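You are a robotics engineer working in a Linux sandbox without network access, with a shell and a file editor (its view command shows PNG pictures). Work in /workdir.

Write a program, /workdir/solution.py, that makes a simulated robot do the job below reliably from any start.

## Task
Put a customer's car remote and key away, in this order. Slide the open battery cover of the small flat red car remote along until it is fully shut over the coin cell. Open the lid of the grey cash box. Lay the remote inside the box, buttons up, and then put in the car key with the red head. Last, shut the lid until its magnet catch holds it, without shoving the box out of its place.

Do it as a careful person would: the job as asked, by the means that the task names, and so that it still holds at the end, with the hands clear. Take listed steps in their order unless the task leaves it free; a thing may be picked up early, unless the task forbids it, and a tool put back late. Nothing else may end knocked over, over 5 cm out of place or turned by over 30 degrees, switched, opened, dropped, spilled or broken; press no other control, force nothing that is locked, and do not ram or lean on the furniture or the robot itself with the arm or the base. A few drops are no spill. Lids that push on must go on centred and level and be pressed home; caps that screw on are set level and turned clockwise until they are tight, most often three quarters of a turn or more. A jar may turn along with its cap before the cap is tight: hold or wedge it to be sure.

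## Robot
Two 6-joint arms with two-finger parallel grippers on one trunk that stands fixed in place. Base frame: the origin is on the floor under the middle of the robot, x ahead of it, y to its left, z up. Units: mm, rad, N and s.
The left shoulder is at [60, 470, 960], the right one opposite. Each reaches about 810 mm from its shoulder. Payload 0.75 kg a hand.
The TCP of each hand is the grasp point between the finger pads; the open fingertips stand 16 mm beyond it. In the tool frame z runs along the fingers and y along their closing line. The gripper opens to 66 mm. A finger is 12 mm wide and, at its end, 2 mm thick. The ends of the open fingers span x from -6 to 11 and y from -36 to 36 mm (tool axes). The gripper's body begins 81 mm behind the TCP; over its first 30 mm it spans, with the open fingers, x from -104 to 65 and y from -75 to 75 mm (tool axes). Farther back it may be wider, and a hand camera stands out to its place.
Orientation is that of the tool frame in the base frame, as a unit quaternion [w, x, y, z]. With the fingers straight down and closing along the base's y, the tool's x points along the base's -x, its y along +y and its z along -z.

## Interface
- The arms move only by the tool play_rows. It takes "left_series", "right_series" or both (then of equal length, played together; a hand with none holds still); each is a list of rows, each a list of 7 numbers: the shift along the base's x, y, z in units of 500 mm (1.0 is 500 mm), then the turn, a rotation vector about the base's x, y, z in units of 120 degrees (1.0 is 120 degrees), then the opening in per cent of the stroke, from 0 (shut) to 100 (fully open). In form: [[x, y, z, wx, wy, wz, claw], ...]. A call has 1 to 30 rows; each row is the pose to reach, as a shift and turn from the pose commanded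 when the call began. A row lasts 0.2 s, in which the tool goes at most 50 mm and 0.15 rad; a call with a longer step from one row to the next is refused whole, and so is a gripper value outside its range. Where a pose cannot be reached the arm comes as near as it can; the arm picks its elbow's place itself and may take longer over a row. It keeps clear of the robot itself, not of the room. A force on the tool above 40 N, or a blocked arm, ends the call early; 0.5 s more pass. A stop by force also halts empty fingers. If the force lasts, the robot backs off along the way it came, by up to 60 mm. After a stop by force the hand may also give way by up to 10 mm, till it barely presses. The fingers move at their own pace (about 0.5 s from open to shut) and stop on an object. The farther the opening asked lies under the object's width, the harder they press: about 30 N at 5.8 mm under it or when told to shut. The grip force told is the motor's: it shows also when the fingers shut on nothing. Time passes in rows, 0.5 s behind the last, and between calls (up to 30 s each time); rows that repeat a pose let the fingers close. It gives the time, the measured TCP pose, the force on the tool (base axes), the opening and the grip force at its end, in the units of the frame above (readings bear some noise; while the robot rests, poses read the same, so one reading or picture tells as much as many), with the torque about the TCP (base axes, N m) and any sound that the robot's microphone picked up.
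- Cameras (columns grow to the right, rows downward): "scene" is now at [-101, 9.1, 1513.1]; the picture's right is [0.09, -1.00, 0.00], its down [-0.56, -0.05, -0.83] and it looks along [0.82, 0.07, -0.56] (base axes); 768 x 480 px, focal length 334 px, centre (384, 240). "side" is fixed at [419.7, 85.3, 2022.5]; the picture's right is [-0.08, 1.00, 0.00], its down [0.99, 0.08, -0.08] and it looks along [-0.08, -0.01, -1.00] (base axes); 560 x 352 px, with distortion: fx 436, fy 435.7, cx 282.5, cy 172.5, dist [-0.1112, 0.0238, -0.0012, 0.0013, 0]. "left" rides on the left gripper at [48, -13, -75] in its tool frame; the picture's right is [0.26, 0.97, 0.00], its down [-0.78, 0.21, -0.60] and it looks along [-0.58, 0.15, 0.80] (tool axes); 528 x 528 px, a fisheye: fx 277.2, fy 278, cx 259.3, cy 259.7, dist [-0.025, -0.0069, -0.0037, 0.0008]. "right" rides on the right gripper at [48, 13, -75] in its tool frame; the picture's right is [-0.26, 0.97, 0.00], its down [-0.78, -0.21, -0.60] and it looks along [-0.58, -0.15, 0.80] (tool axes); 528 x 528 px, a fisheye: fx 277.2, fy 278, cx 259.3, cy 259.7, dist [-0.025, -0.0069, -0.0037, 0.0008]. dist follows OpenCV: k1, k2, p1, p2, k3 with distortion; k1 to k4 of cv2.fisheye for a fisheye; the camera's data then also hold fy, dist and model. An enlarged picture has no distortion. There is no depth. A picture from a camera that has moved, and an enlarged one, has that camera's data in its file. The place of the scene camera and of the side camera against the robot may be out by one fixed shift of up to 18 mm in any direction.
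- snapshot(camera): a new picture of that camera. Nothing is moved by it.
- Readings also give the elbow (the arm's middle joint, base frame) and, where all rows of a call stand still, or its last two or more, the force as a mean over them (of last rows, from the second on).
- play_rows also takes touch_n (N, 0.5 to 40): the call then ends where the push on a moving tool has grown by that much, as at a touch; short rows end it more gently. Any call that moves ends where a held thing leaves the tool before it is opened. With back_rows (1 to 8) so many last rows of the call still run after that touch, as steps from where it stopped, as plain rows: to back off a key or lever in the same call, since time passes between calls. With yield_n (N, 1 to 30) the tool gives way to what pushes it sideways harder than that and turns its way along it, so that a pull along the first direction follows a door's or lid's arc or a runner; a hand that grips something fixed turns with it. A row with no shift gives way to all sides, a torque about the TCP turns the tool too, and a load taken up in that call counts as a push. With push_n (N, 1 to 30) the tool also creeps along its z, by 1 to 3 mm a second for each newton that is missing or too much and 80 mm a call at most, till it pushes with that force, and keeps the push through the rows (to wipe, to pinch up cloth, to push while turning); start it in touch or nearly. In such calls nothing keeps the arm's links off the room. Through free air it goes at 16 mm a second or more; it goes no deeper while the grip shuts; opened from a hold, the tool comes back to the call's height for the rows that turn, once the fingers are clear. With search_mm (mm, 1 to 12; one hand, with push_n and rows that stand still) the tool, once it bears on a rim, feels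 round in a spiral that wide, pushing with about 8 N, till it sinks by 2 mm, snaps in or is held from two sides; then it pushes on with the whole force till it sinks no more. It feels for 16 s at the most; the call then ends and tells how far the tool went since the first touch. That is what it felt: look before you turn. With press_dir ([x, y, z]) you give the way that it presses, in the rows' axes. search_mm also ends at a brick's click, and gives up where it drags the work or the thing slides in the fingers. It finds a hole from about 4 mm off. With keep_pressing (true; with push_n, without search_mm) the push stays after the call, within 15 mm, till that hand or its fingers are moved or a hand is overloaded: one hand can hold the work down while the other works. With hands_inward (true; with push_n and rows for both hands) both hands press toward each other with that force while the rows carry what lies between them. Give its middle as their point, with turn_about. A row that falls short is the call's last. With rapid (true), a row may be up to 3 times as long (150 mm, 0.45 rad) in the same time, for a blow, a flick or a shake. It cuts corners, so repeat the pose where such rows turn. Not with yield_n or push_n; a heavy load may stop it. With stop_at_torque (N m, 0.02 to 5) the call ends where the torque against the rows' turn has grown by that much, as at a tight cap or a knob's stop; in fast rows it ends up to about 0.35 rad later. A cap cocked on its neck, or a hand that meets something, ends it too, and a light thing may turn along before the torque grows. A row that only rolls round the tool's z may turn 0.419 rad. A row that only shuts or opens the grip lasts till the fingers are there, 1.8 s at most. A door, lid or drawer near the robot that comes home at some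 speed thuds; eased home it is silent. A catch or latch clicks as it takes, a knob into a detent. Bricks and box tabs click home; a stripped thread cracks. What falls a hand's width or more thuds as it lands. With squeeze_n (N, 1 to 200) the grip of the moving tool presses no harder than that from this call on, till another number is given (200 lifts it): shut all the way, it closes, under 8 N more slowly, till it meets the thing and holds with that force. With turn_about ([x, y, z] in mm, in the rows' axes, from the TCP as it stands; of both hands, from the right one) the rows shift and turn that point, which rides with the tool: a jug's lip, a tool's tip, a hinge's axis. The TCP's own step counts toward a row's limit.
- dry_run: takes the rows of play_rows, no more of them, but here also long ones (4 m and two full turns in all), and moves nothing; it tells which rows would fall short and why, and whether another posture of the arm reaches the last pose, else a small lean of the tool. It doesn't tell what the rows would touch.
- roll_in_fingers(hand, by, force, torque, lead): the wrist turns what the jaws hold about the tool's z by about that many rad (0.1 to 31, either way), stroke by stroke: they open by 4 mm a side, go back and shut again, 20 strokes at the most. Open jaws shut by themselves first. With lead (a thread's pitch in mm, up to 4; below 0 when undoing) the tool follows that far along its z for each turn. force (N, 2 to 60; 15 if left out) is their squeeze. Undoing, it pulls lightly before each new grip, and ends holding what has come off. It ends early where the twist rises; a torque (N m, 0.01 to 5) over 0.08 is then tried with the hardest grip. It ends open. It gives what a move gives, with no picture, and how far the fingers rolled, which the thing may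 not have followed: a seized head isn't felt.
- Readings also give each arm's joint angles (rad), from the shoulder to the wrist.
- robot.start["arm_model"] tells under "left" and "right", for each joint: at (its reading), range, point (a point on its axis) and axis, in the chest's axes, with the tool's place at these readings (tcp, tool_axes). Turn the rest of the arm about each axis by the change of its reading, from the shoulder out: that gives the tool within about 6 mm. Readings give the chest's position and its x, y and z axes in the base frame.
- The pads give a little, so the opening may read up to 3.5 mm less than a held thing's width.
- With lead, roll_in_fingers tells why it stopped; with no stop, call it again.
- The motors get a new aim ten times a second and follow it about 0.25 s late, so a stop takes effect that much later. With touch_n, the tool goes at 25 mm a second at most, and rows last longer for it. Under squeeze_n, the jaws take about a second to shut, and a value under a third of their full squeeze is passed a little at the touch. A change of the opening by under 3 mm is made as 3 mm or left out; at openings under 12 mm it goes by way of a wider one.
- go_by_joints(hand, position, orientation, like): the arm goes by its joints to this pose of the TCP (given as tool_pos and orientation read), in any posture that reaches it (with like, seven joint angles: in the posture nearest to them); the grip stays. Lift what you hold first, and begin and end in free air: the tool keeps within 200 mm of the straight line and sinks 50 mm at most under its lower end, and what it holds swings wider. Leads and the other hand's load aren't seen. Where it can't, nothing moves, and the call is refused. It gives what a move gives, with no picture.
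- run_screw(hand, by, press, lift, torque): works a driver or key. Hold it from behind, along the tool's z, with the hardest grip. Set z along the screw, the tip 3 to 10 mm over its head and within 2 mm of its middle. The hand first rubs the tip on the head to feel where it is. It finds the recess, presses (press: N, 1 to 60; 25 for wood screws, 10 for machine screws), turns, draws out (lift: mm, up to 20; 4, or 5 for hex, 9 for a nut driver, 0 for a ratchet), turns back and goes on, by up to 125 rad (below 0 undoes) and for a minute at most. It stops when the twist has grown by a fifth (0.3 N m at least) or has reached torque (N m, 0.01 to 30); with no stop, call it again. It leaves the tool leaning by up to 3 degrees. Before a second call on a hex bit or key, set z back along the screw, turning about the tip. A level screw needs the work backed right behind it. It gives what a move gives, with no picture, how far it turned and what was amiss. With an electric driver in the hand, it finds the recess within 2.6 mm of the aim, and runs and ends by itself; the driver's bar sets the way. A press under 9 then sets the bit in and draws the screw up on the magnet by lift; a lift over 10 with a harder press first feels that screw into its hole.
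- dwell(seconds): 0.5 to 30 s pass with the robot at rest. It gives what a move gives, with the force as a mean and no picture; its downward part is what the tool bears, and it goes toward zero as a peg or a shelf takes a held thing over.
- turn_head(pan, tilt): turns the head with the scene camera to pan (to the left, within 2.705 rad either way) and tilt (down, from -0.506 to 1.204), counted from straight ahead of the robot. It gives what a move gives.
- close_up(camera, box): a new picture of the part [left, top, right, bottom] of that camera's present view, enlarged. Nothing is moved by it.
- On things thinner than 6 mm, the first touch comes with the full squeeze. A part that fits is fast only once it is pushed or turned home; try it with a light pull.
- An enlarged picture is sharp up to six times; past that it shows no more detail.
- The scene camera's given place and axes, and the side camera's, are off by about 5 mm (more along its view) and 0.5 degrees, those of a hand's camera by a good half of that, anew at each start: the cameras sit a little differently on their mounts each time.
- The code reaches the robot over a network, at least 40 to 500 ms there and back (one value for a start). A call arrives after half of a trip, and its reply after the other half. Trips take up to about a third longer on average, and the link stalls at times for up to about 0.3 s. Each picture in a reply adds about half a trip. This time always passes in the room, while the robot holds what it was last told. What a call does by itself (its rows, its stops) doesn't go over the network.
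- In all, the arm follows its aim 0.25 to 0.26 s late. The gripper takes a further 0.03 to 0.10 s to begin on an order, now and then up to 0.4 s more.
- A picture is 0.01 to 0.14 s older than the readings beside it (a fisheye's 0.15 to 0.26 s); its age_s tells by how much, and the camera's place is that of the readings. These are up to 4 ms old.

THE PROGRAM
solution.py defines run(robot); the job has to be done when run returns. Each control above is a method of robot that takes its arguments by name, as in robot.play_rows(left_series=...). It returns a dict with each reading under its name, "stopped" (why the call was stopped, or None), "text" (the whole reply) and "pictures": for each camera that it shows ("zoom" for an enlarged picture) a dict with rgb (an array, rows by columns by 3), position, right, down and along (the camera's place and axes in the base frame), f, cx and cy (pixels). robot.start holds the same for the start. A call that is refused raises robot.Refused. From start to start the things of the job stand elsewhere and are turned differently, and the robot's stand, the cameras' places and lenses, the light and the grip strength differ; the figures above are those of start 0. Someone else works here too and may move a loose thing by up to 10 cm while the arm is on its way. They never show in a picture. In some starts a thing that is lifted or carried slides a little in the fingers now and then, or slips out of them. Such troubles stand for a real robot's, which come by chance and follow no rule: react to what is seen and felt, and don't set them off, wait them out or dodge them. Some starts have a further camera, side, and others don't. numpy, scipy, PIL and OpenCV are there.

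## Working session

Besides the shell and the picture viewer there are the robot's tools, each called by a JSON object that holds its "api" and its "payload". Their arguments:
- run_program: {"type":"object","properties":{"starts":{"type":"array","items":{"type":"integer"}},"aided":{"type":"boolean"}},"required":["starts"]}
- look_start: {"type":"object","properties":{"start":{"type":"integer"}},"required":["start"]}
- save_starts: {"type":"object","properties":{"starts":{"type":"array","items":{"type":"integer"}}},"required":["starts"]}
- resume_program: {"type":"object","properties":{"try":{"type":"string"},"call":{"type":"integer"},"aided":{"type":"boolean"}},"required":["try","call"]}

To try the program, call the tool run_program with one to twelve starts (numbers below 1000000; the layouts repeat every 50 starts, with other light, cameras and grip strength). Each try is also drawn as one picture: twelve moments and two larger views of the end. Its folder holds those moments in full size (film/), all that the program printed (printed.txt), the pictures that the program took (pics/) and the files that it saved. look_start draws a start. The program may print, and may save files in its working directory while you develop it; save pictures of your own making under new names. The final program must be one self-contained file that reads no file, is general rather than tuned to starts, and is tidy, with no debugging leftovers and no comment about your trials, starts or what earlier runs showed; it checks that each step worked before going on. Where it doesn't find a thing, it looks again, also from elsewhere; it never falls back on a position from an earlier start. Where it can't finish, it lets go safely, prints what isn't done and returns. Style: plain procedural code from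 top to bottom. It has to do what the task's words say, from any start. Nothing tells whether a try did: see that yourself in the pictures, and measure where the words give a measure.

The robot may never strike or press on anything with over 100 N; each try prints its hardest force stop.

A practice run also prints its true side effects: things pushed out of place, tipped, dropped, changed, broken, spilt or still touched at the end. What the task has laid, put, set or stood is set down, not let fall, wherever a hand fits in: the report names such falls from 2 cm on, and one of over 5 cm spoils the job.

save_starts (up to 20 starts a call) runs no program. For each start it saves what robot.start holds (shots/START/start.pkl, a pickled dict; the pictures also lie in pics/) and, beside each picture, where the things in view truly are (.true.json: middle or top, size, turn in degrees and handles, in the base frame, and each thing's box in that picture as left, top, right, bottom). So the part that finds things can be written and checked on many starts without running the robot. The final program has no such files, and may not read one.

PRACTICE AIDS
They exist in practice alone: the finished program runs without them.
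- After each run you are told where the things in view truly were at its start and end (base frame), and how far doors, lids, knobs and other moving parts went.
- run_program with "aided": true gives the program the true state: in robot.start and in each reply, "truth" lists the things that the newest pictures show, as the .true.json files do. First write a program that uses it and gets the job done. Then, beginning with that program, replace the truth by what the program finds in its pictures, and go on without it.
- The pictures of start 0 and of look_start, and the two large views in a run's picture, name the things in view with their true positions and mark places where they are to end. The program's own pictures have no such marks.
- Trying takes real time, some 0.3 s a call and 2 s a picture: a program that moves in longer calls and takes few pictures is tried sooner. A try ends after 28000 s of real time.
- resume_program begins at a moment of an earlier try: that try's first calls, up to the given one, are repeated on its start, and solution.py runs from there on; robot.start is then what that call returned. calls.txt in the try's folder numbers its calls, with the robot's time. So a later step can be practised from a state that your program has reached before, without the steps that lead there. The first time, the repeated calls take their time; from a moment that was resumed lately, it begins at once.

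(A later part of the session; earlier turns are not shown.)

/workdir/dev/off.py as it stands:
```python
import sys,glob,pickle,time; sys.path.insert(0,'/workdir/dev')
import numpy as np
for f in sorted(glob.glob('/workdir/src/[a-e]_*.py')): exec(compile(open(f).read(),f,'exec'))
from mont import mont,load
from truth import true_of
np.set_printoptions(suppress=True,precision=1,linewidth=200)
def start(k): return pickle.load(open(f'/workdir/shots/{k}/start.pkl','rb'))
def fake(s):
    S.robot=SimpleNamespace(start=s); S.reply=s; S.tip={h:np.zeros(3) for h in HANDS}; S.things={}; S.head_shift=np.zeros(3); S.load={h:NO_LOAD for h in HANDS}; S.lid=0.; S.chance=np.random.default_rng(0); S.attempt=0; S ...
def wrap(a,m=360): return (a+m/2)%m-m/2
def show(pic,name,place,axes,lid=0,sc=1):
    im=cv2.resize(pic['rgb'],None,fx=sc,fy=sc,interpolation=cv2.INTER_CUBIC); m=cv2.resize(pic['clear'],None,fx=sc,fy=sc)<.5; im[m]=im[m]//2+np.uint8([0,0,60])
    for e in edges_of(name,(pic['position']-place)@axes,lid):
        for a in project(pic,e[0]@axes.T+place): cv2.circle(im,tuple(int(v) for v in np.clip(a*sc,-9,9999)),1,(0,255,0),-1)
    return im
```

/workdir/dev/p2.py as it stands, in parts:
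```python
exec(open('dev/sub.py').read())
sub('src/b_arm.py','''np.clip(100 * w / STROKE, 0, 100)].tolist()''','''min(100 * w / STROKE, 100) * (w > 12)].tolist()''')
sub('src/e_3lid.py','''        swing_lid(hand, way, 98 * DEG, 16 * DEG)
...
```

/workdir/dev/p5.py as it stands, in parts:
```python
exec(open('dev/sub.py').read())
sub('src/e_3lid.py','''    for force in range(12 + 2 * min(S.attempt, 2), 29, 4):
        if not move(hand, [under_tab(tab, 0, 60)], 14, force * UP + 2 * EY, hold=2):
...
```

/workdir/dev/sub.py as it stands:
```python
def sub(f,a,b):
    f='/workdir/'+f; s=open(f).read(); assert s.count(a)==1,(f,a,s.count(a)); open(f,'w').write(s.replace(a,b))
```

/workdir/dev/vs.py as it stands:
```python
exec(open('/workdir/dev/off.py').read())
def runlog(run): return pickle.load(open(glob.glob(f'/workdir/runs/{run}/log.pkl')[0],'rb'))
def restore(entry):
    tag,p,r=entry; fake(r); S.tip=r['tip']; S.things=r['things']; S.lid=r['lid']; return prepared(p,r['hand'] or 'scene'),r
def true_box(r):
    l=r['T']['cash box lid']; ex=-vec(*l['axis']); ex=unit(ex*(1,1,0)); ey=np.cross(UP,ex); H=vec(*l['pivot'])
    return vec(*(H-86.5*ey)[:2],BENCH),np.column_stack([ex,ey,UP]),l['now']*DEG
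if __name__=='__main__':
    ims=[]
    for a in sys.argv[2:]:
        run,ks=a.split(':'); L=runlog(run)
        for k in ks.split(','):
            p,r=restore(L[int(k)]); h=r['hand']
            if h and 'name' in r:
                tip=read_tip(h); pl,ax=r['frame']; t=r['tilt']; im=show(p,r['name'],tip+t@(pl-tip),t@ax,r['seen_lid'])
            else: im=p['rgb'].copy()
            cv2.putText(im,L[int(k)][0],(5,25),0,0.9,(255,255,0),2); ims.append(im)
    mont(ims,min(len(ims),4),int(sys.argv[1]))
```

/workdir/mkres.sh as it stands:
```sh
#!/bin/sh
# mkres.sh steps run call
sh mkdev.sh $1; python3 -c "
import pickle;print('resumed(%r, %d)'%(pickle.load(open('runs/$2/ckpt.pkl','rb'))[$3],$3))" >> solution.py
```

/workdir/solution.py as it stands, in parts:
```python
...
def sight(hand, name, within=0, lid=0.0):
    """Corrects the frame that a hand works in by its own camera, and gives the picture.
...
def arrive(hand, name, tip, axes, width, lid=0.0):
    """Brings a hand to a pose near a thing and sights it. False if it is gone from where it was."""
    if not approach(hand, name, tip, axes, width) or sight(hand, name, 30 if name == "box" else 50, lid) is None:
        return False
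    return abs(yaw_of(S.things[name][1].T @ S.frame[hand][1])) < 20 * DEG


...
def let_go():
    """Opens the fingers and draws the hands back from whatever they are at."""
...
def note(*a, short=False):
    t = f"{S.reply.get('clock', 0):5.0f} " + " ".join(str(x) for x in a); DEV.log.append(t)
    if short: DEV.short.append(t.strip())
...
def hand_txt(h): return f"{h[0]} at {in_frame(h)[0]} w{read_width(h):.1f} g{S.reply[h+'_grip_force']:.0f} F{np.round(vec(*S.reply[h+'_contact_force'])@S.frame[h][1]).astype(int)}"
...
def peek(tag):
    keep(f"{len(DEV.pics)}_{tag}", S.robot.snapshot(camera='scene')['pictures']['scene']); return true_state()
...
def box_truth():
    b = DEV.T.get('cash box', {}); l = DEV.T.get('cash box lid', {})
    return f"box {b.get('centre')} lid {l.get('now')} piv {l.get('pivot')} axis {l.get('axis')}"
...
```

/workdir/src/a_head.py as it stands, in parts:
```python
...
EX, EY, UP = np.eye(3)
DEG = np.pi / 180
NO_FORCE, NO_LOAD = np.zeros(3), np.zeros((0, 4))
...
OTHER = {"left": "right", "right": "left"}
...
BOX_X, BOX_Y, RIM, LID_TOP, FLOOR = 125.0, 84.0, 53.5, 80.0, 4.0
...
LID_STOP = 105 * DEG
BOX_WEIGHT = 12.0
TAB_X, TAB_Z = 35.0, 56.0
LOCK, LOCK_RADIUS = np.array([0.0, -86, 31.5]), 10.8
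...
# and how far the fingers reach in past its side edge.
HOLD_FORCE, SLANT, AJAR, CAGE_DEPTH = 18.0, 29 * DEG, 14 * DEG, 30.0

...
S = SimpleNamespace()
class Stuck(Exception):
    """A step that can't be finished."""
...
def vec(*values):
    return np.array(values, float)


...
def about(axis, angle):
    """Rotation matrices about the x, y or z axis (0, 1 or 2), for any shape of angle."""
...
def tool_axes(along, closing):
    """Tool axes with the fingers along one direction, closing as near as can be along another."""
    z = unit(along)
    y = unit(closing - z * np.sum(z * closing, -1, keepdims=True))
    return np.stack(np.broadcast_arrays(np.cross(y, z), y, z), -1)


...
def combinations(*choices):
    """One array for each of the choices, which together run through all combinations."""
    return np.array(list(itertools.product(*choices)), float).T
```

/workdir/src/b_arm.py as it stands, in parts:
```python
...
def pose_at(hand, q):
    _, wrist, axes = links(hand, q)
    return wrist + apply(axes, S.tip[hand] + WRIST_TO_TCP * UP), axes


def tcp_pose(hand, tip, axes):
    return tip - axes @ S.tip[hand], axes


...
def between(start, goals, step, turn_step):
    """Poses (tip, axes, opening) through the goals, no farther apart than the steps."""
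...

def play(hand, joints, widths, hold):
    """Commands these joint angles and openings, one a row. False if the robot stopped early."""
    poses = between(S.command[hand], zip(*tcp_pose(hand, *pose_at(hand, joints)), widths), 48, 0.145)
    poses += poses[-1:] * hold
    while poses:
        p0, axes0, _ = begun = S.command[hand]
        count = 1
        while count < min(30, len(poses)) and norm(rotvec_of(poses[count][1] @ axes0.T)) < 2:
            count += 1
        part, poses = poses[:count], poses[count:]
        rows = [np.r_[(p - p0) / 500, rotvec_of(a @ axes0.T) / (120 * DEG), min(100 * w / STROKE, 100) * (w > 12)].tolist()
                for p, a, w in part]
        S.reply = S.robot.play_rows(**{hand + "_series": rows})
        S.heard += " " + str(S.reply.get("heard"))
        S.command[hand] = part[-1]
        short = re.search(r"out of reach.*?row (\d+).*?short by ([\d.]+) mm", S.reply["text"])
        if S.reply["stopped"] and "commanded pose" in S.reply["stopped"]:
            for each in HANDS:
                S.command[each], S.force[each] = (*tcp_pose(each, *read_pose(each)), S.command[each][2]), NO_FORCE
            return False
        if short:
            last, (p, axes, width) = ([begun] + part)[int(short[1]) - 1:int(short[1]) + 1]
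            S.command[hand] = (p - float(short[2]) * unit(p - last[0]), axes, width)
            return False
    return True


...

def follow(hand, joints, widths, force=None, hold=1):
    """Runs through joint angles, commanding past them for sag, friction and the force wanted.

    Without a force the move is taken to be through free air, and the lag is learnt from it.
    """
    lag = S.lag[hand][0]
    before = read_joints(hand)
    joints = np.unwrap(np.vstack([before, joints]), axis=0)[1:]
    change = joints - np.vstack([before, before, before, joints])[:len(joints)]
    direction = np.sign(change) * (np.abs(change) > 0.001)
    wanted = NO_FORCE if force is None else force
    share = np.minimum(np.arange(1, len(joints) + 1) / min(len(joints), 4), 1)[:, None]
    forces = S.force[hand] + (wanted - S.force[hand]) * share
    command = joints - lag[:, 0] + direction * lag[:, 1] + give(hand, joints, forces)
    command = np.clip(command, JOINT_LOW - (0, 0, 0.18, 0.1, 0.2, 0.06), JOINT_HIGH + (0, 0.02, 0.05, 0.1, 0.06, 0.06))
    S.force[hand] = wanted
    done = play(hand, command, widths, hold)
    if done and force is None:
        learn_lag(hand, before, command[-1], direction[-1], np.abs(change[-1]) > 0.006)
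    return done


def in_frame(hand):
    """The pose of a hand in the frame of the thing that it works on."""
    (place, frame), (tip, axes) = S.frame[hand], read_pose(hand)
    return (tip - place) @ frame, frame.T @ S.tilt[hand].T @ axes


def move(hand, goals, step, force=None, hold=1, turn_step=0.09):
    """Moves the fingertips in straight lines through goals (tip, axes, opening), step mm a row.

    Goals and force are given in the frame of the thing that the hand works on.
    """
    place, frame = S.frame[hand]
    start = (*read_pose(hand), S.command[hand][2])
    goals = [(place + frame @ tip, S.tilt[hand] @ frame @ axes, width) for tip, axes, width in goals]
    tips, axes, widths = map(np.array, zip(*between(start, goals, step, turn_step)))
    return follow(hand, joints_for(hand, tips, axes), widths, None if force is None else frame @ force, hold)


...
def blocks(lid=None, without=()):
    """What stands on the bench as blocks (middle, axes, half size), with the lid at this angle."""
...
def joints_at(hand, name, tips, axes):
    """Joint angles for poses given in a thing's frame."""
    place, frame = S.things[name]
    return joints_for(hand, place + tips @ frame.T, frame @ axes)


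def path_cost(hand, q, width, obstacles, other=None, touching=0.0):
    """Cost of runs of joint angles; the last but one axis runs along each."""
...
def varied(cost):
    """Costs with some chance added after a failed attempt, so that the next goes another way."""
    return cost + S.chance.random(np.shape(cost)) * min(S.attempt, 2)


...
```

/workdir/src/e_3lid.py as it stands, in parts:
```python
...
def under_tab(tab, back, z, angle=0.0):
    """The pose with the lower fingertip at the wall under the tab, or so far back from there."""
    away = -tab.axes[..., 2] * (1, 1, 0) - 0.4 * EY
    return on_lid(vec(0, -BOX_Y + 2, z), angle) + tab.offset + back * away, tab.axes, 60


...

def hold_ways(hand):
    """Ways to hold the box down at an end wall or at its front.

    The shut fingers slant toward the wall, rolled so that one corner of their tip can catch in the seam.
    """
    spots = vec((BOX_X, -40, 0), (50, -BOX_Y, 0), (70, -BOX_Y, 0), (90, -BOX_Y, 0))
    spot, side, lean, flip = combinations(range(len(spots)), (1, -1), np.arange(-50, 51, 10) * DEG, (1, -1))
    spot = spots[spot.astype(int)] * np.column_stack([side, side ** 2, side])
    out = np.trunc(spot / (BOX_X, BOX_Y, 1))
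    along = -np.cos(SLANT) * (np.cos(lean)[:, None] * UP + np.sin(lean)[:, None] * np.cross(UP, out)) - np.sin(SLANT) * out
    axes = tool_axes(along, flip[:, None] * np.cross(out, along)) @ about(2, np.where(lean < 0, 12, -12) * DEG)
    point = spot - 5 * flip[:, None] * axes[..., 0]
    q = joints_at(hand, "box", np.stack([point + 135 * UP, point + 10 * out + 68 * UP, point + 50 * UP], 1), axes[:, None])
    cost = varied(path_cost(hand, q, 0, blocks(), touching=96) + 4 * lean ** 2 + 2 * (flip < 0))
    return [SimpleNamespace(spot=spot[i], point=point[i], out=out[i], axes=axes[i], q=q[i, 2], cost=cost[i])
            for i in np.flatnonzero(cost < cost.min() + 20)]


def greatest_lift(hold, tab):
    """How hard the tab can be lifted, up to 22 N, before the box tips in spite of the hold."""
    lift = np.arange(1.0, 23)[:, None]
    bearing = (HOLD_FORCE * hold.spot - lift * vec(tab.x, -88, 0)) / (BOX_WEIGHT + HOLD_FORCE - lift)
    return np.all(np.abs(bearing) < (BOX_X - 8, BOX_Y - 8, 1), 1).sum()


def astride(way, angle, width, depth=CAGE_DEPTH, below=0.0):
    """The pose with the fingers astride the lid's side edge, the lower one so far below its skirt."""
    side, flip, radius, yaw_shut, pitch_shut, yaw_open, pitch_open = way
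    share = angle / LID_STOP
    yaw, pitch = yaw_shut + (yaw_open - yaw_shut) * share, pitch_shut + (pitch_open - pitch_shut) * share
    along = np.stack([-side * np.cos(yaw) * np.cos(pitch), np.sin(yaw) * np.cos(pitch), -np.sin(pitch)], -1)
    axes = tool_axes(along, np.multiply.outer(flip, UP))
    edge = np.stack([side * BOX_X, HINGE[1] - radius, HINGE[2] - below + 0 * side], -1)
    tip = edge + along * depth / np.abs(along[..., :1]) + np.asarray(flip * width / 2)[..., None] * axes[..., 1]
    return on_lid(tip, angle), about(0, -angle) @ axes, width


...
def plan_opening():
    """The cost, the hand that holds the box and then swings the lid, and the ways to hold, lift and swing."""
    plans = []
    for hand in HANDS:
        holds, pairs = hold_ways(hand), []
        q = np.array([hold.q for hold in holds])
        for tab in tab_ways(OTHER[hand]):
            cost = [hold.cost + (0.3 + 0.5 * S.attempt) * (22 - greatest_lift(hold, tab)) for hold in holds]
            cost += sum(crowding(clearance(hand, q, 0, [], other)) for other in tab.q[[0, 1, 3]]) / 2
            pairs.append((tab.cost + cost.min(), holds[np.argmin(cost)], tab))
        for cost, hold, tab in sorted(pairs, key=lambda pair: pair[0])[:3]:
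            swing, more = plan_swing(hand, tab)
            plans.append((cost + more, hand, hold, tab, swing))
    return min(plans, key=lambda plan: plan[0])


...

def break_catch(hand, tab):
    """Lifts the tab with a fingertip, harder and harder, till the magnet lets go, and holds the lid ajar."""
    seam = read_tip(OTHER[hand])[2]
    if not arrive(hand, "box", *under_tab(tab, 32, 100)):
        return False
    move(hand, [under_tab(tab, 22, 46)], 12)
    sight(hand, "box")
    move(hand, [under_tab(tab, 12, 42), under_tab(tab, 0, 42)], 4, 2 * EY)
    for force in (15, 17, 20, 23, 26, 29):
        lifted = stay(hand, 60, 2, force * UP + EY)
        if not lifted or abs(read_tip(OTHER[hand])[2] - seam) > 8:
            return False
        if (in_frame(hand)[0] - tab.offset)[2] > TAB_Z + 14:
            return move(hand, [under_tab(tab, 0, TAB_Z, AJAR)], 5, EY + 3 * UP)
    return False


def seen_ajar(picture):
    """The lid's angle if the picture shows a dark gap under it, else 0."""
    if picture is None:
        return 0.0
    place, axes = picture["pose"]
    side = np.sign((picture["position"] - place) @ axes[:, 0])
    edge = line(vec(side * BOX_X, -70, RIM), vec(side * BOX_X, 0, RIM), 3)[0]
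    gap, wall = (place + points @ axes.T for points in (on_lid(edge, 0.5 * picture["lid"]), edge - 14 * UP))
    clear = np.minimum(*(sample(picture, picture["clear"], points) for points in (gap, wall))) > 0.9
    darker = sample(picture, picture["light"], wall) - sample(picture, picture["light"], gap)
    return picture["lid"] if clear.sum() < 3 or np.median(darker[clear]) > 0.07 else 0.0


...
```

```bash
cd /workdir; cut -c1-150 runs/050_start12/log.txt | head -24; OMP_NUM_THREADS=1 python3 dev/vs.py 450 050_start12:1,2,5
```

```text
   66 survey#0 @48 {'b': [519, 83, -90]} lid 0 | lid -0.0 piv [606.0, 80.0, 934.0] cov 0.0 rem [445.0, -131.0, 886.0] key [381.0, 175.0, 883.0]
   66 tab left -25.0 [ 0.   9.4 -3.4]
   71  travel l e [ -2.1  -1.5 -13.2] q [-1.2, 0.46, 1.66, 1.44, 1.08, -0.45]
   71 sight#1 box ok q0.93 lid0 d [ -4.9 -15.2   6.6] tilt [ 2.1 -2.3  0. ] tip [ -33.1 -113.5  108.3]
   74  move l at [-26.3 -98.6  75.9] w60.0 g0 F[2 1 5] e [-1.3 -0.1  3.7]
   74 sight#2 box ok q0.68 lid0 d [ -5.6 -12.2   6.4] tilt [ 1.9 -2.5  0. ] tip [-22.2 -98.1  76.1]
   78  move l at [-24.2 -75.9  56. ] w60.0 g0 F[-11  -7   4] e [0.8 1.3 1.8]
   78 before box [520.0, 80.0, 906.0] lid -0.0 piv [606.0, 80.0, 934.0]
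   80 FLICK 26 (100, 100) 0.1 [ -1.1 -72.   99.9] box [531.0, 81.0, 907.0] lid -0.0 piv [617.0, 80.0, 935.0]
   83  move l at [-26.4 -74.8  72.6] w60.0 g0 F[2 2 5] e [-1.4  0.9  0.4]
   84  move l at [-27. -99.  70.] w60.0 g0 F[12  8 -8] e [-2.  -0.5 -2.2]
   84 sight#5 box ok q0.85 lid0 d [  6.1 -14.8   6.4] tilt [ 2.4 -1.9  0. ] tip [ -28.  -111.1   70. ]
   88  move l at [-24.7 -75.   55. ] w60.0 g0 F[-12  -7   4] e [0.3 2.1 0.8]
   88 before box [531.0, 81.0, 907.0] lid -0.0 piv [617.0, 80.0, 935.0]
   89 FLICK 26 (125, 100, 100) 0.1 [  1.4 -69.8 104.3] box [541.0, 81.0, 907.0] lid -0.0 piv [627.0, 80.0, 935.0]
   93  move l at [-24.4 -75.8  71.4] w60.0 g0 F[2 2 6] e [ 0.6 -0.  -0.8]
   94  move l at [-23.8 -99.4  73.1] w60.0 g0 F[13  9 -8] e [ 1.2 -0.9  0.9]
   94 sight#8 box ok q0.71 lid0 d [ 16.1 -15.    5.7] tilt [ 2.1 -2.5  0. ] tip [ -24.3 -109.2   73.8]
   98  move l at [-25.2 -77.7  55.2] w60.0 g1 F[-10  -7   5] e [-0.2 -0.6  1. ]
   98 before box [542.0, 81.0, 907.0] lid -0.0 piv [628.0, 80.0, 935.0]
   99 FLICK 26 (145, 100, 100) 0.0 [  2.2 -67.7 104.9] box [543.0, 81.0, 907.0] lid -0.0 piv [629.0, 81.0, 935.0]
  103  move l at [-24.6 -71.9  95.7] w58.0 g0 F[-1 -1 20] e [ 0.4  3.8 23.5]
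  104  move l at [-25.4 -97.   70.6] w60.0 g0 F[1 3 5] e [-0.4  1.5 -1.5]
  104 sight#11 box ok q0.84 lid0 d [ 17.2 -13.8   6.3] tilt [ 2.3 -2.   0. ] tip [-25.  -97.9  70.1]
```

View /workdir/v/m.png

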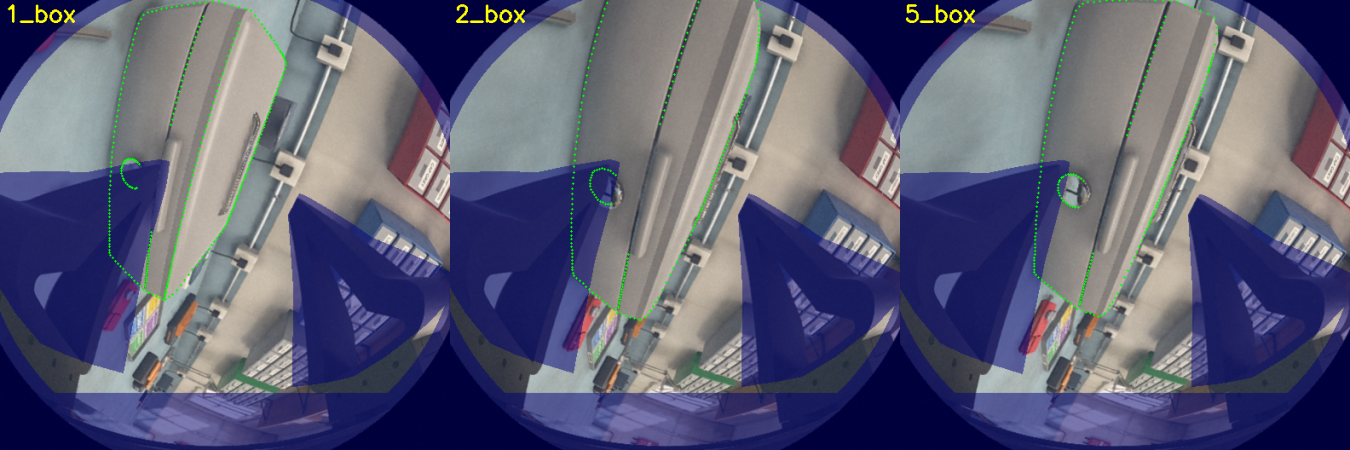

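```bash
cd /workdir; python3 - <<'E'
exec(open('dev/sub.py').read())
sub('src/b_arm.py','''def play(hand, joints, widths, hold):
    """Commands these joint angles and openings, one a row. False if the robot stopped early."""
    poses = between(S.command[hand], zip(*tcp_pose(hand, *pose_at(hand, joints)), widths), 48, 0.145)
''','''def play(hand, joints, widths, hold, rapid):
    """Commands these joint angles and openings, one a row. False if the robot stopped early."""
    pace = 3 if rapid else 1
    poses = between(S.command[hand], zip(*tcp_pose(hand, *pose_at(hand, joints)), widths), 48 * pace, 0.145 * pace)
''')
sub('src/b_arm.py','S.robot.play_rows(**{hand + "_series": rows})','S.robot.play_rows(**{hand + "_series": rows}, rapid=rapid)')
sub('src/b_arm.py','def follow(hand, joints, widths, force=None, hold=1):','def follow(hand, joints, widths, force=None, hold=1, rapid=False):')
sub('src/b_arm.py','done = play(hand, command, widths, hold)','done = play(hand, command, widths, hold, rapid)')
sub('src/b_arm.py','None if force is None else frame @ force, hold)','None if force is None else frame @ force, hold, step > 50)')
s=open('src/e_3lid.py').read()
a=s.index('def hold_ways'); b=s.index('def astride')
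s=s[:a]+'''def hold_ways(hand):
    """Ways to hold the box down at either end, each with its joint angles and its cost.

    The shut fingers slant toward the wall, rolled so that one corner of their tip can catch in the seam.
    """
    side, lean, flip = combinations((1, -1), np.arange(-40, 41, 10) * DEG, (1, -1))
    out, slant = side[:, None] * EX, 29 * DEG
    along = -np.cos(slant) * (np.cos(lean)[:, None] * UP + np.sin(lean)[:, None] * np.cross(UP, out)) - np.sin(slant) * out
    axes = tool_axes(along, flip[:, None] * np.cross(out, along)) @ about(2, np.where(lean < 0, 12, -12) * DEG)
    point = BOX_X * out - 40 * EY - 5 * flip[:, None] * axes[..., 0]
    q = joints_at(hand, "box", np.stack([point + 135 * UP, point + 10 * out + 68 * UP, point + 50 * UP], 1), axes[:, None])
    cost = varied(path_cost(hand, q, 0, blocks(), touching=96) + 3 * lean ** 2 + 2 * (flip < 0))
    return [SimpleNamespace(point=point[i], out=out[i], axes=axes[i], q=q[i, 2], cost=cost[i])
            for i in np.flatnonzero(cost < cost.min() + 20)]


'''+s[b:]
s=s.replace("(0.3 + 0.5 * S.attempt) * (22 - greatest_lift(hold, tab))","3 * (hold.out[0] * tab.x < 0)")
a=s.index('def break_catch'); b=s.index('def seen_ajar')
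s=s[:a]+'''def break_catch(hand, tab):
    """Flicks the tab up with a fingertip, so that the magnet lets go before the box can tip, and holds the lid ajar."""
    if not arrive(hand, "box", *under_tab(tab, 32, 100)):
        return False
    for stroke in vec(65, 85, 105) + 8 * S.attempt:
        move(hand, [under_tab(tab, 20, 44)], 12, NO_FORCE)
        sight(hand, "box")
        move(hand, [under_tab(tab, 10, 40), under_tab(tab, 1, 40)], 4)
        if not move(hand, [under_tab(tab, -3, 40 + stroke), under_tab(tab, -2, 88)], 140, NO_FORCE, turn_step=1):
            return False
        if (in_frame(hand)[0] - tab.offset)[2] > TAB_Z + 14:
            return move(hand, [under_tab(tab, 0, TAB_Z, AJAR)], 5, EY + 3 * UP)
        move(hand, [under_tab(tab, 2, 42)], 10, NO_FORCE)
    return False


'''+s[b:]
open('src/e_3lid.py','w').write(s)
sub('src/a_head.py','HOLD_FORCE, SLANT, AJAR, CAGE_DEPTH = 18.0, 29 * DEG, 14 * DEG, 30.0','HOLD_FORCE, AJAR, CAGE_DEPTH = 16.0, 14 * DEG, 30.0')
sub('src/a_head.py','BOX_WEIGHT = 12.0\n','')
E
cat > dev/x8.py <<'E'
def break_catch(hand, tab):
    arrive(hand, "box", *under_tab(tab, 32, 100))
    for stroke in TRIALS:
        move(hand, [under_tab(tab, 20, 44)], 12, NO_FORCE)
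        sight(hand, "box")
        move(hand, [under_tab(tab, 10, 40), under_tab(tab, 1, 40)], 4)
        peek('x'); note('before', box_truth().split(' axis')[0], hand_txt(OTHER[hand]))
        move(hand, [under_tab(tab, -3, 40 + stroke), under_tab(tab, -2, 88)], 140, NO_FORCE, turn_step=1); peek('x')
        note('FLICK', stroke, S.reply[hand + '_grip_force'], (in_frame(hand)[0] - tab.offset), box_truth().split(' piv')[0], in_frame(OTHER[hand])[0], short=True)
        move(hand, [under_tab(tab, 2, 42)], 10, NO_FORCE)
    move(hand, [under_tab(tab, 30, 44)], 8, NO_FORCE); let_go()
    raise Stuck('experiment over')
TRIALS = (50, 65, 85, 65, 105)
E
sh mkres.sh 1 046_start12 46; cat dev/x8.py >> solution.py
```

```text
(no output)
```

{"api": "resume_program", "payload": {"try": "046_start12", "call": 46, "aided": true}}

```text
start 12: the program ran to its end; ended at 154 s after 59 calls; force stops 2, the hardest at 40 N; side effects: none; picture: runs/051_start12/film.png
truly, at the start (base frame, mm): red car remote battery cover middle [440.0, -135.0, 894.0], slid to 24.0 (shut 0.0, open 24.0); cash box lid middle [518.0, 80.0, 956.0], turned to -0.0 degrees (shut 0.0, open 105.0); red car remote middle [439.0, -136.0, 886.0], turned 122.0 degrees; car key middle [381.0, 175.0, 883.0], turned -3.0 degrees; blister pack middle [451.0, 429.0, 884.0], turned -88.0 degrees; blister pack middle [450.0, 519.0, 884.0], turned -87.0 degrees; blister pack middle [451.0, 609.0, 884.0], turned -91.0 degrees; access card middle [497.0, -372.0, 883.0], turned -91.0 degrees; battery pack middle [520.0, -620.0, 906.0], turned -82.0 degrees; card tray middle [530.0, -320.0, 886.0], turned -90.0 degrees; access card middle [563.0, -372.0, 883.0], turned -89.0 degrees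; access card middle [497.0, -268.0, 883.0], turned -91.0 degrees; battery pack middle [510.0, -730.0, 906.0], turned -95.0 degrees; access card middle [563.0, -268.0, 883.0], turned -90.0 degrees; coin cell middle [420.0, -148.0, 890.0], turned 122.0 degrees
truly, at the end (base frame, mm): red car remote battery cover middle [425.0, -143.0, 894.0], slid to 0.0 (shut 0.0, open 24.0); cash box lid middle [530.0, 70.0, 956.0], turned to -0.0 degrees (shut 0.0, open 105.0); red car remote middle [445.0, -131.0, 886.0], turned 121.0 degrees; car key middle [381.0, 175.0, 883.0], turned -3.0 degrees; blister pack middle [451.0, 429.0, 884.0], turned -88.0 degrees; blister pack middle [450.0, 519.0, 884.0], turned -87.0 degrees; blister pack middle [451.0, 609.0, 884.0], turned -91.0 degrees; access card middle [497.0, -372.0, 883.0], turned -91.0 degrees; battery pack middle [520.0, -620.0, 906.0], turned -82.0 degrees; card tray middle [530.0, -320.0, 886.0], turned -90.0 degrees; access card middle [497.0, -268.0, 883.0], turned -91.0 degrees; access card middle [563.0, -372.0, 883.0], turned -89.0 degrees; battery pack middle [510.0, -730.0, 906.0], turned -95.0 degrees; access card middle [563.0, -268.0, 883.0], turned -90.0 degrees
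truly, parts that move: red car remote battery cover slides from 0 (shut) to 24 (open) mm: 24 at the start, 0 to 24 on the way, 0 at the end; cash box lid turns from 0 (shut) to 105 (open) degrees: -0 at the start, -0 to 0.1 on the way, -0 at the end; label printer print button slides from 0 (shut) to 2 (open) mm: -0 at the start, -0 to -0 on the way, -0 at the end; red car remote unlock button slides from 0 (shut) to 2 (open) mm: -0 at the start, -0 to -0 on the way, -0 at the end; label printer lid turns from 0 (shut) to 100 (open) degrees: -0 at the start, -0 to -0 on the way, -0 at the end; red car remote lock button slides from 0 (shut) to 2 (open) mm: -0 at the start, -0 to -0 on the way, -0 at the end; heat sealer arm turns from 0 (shut) to 28 (open) degrees: -0 at the start, -0 to -0 on the way, -0 at the end; electronics bench cards drawer slides from 0 (shut) to 330 (open) mm: 0 at the start, 0 to 0 on the way, 0 at the end
Not done: opening the box (experiment over).
86 hold_box l True lid -0.0; 101 FLICK 50 4.0 [ -2.8 -81.   52.9] box [521.0, 72.0, 907.0] lid 0.1 [-119.6  -43.7   49.4]; 108 FLICK 65 5.1 [ -3.1 -80.5  53.3] box [521.0, 72.0, 907.0] lid 0.1 [-118.9  -43.6   49.5]; 115 STOP stopped in row 3 (right hand): the force on the tool passed its limit at 40 N (the reading; 116 FLICK 85 0.6 [ -5.9 -81.4  52.8] box [523.0, 71.0, 907.0] lid -0.0 [-117.2  -44.    49.6]; 124 FLICK 65 2.1 [ -3.2 -75.9  56.9] box [527.0, 72.0, 908.0] lid 0.1 [-118.5  -43.5   49.3]; 131 STOP stopped in row 3 (right hand): the force on the tool passed its limit at 40 N (the reading; 132 FLICK 105 0.1 [ -1.8 -76.6  50.1] box [533.0, 70.0, 907.0] lid -0.0 [-118.   -43.7   49.6]
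```

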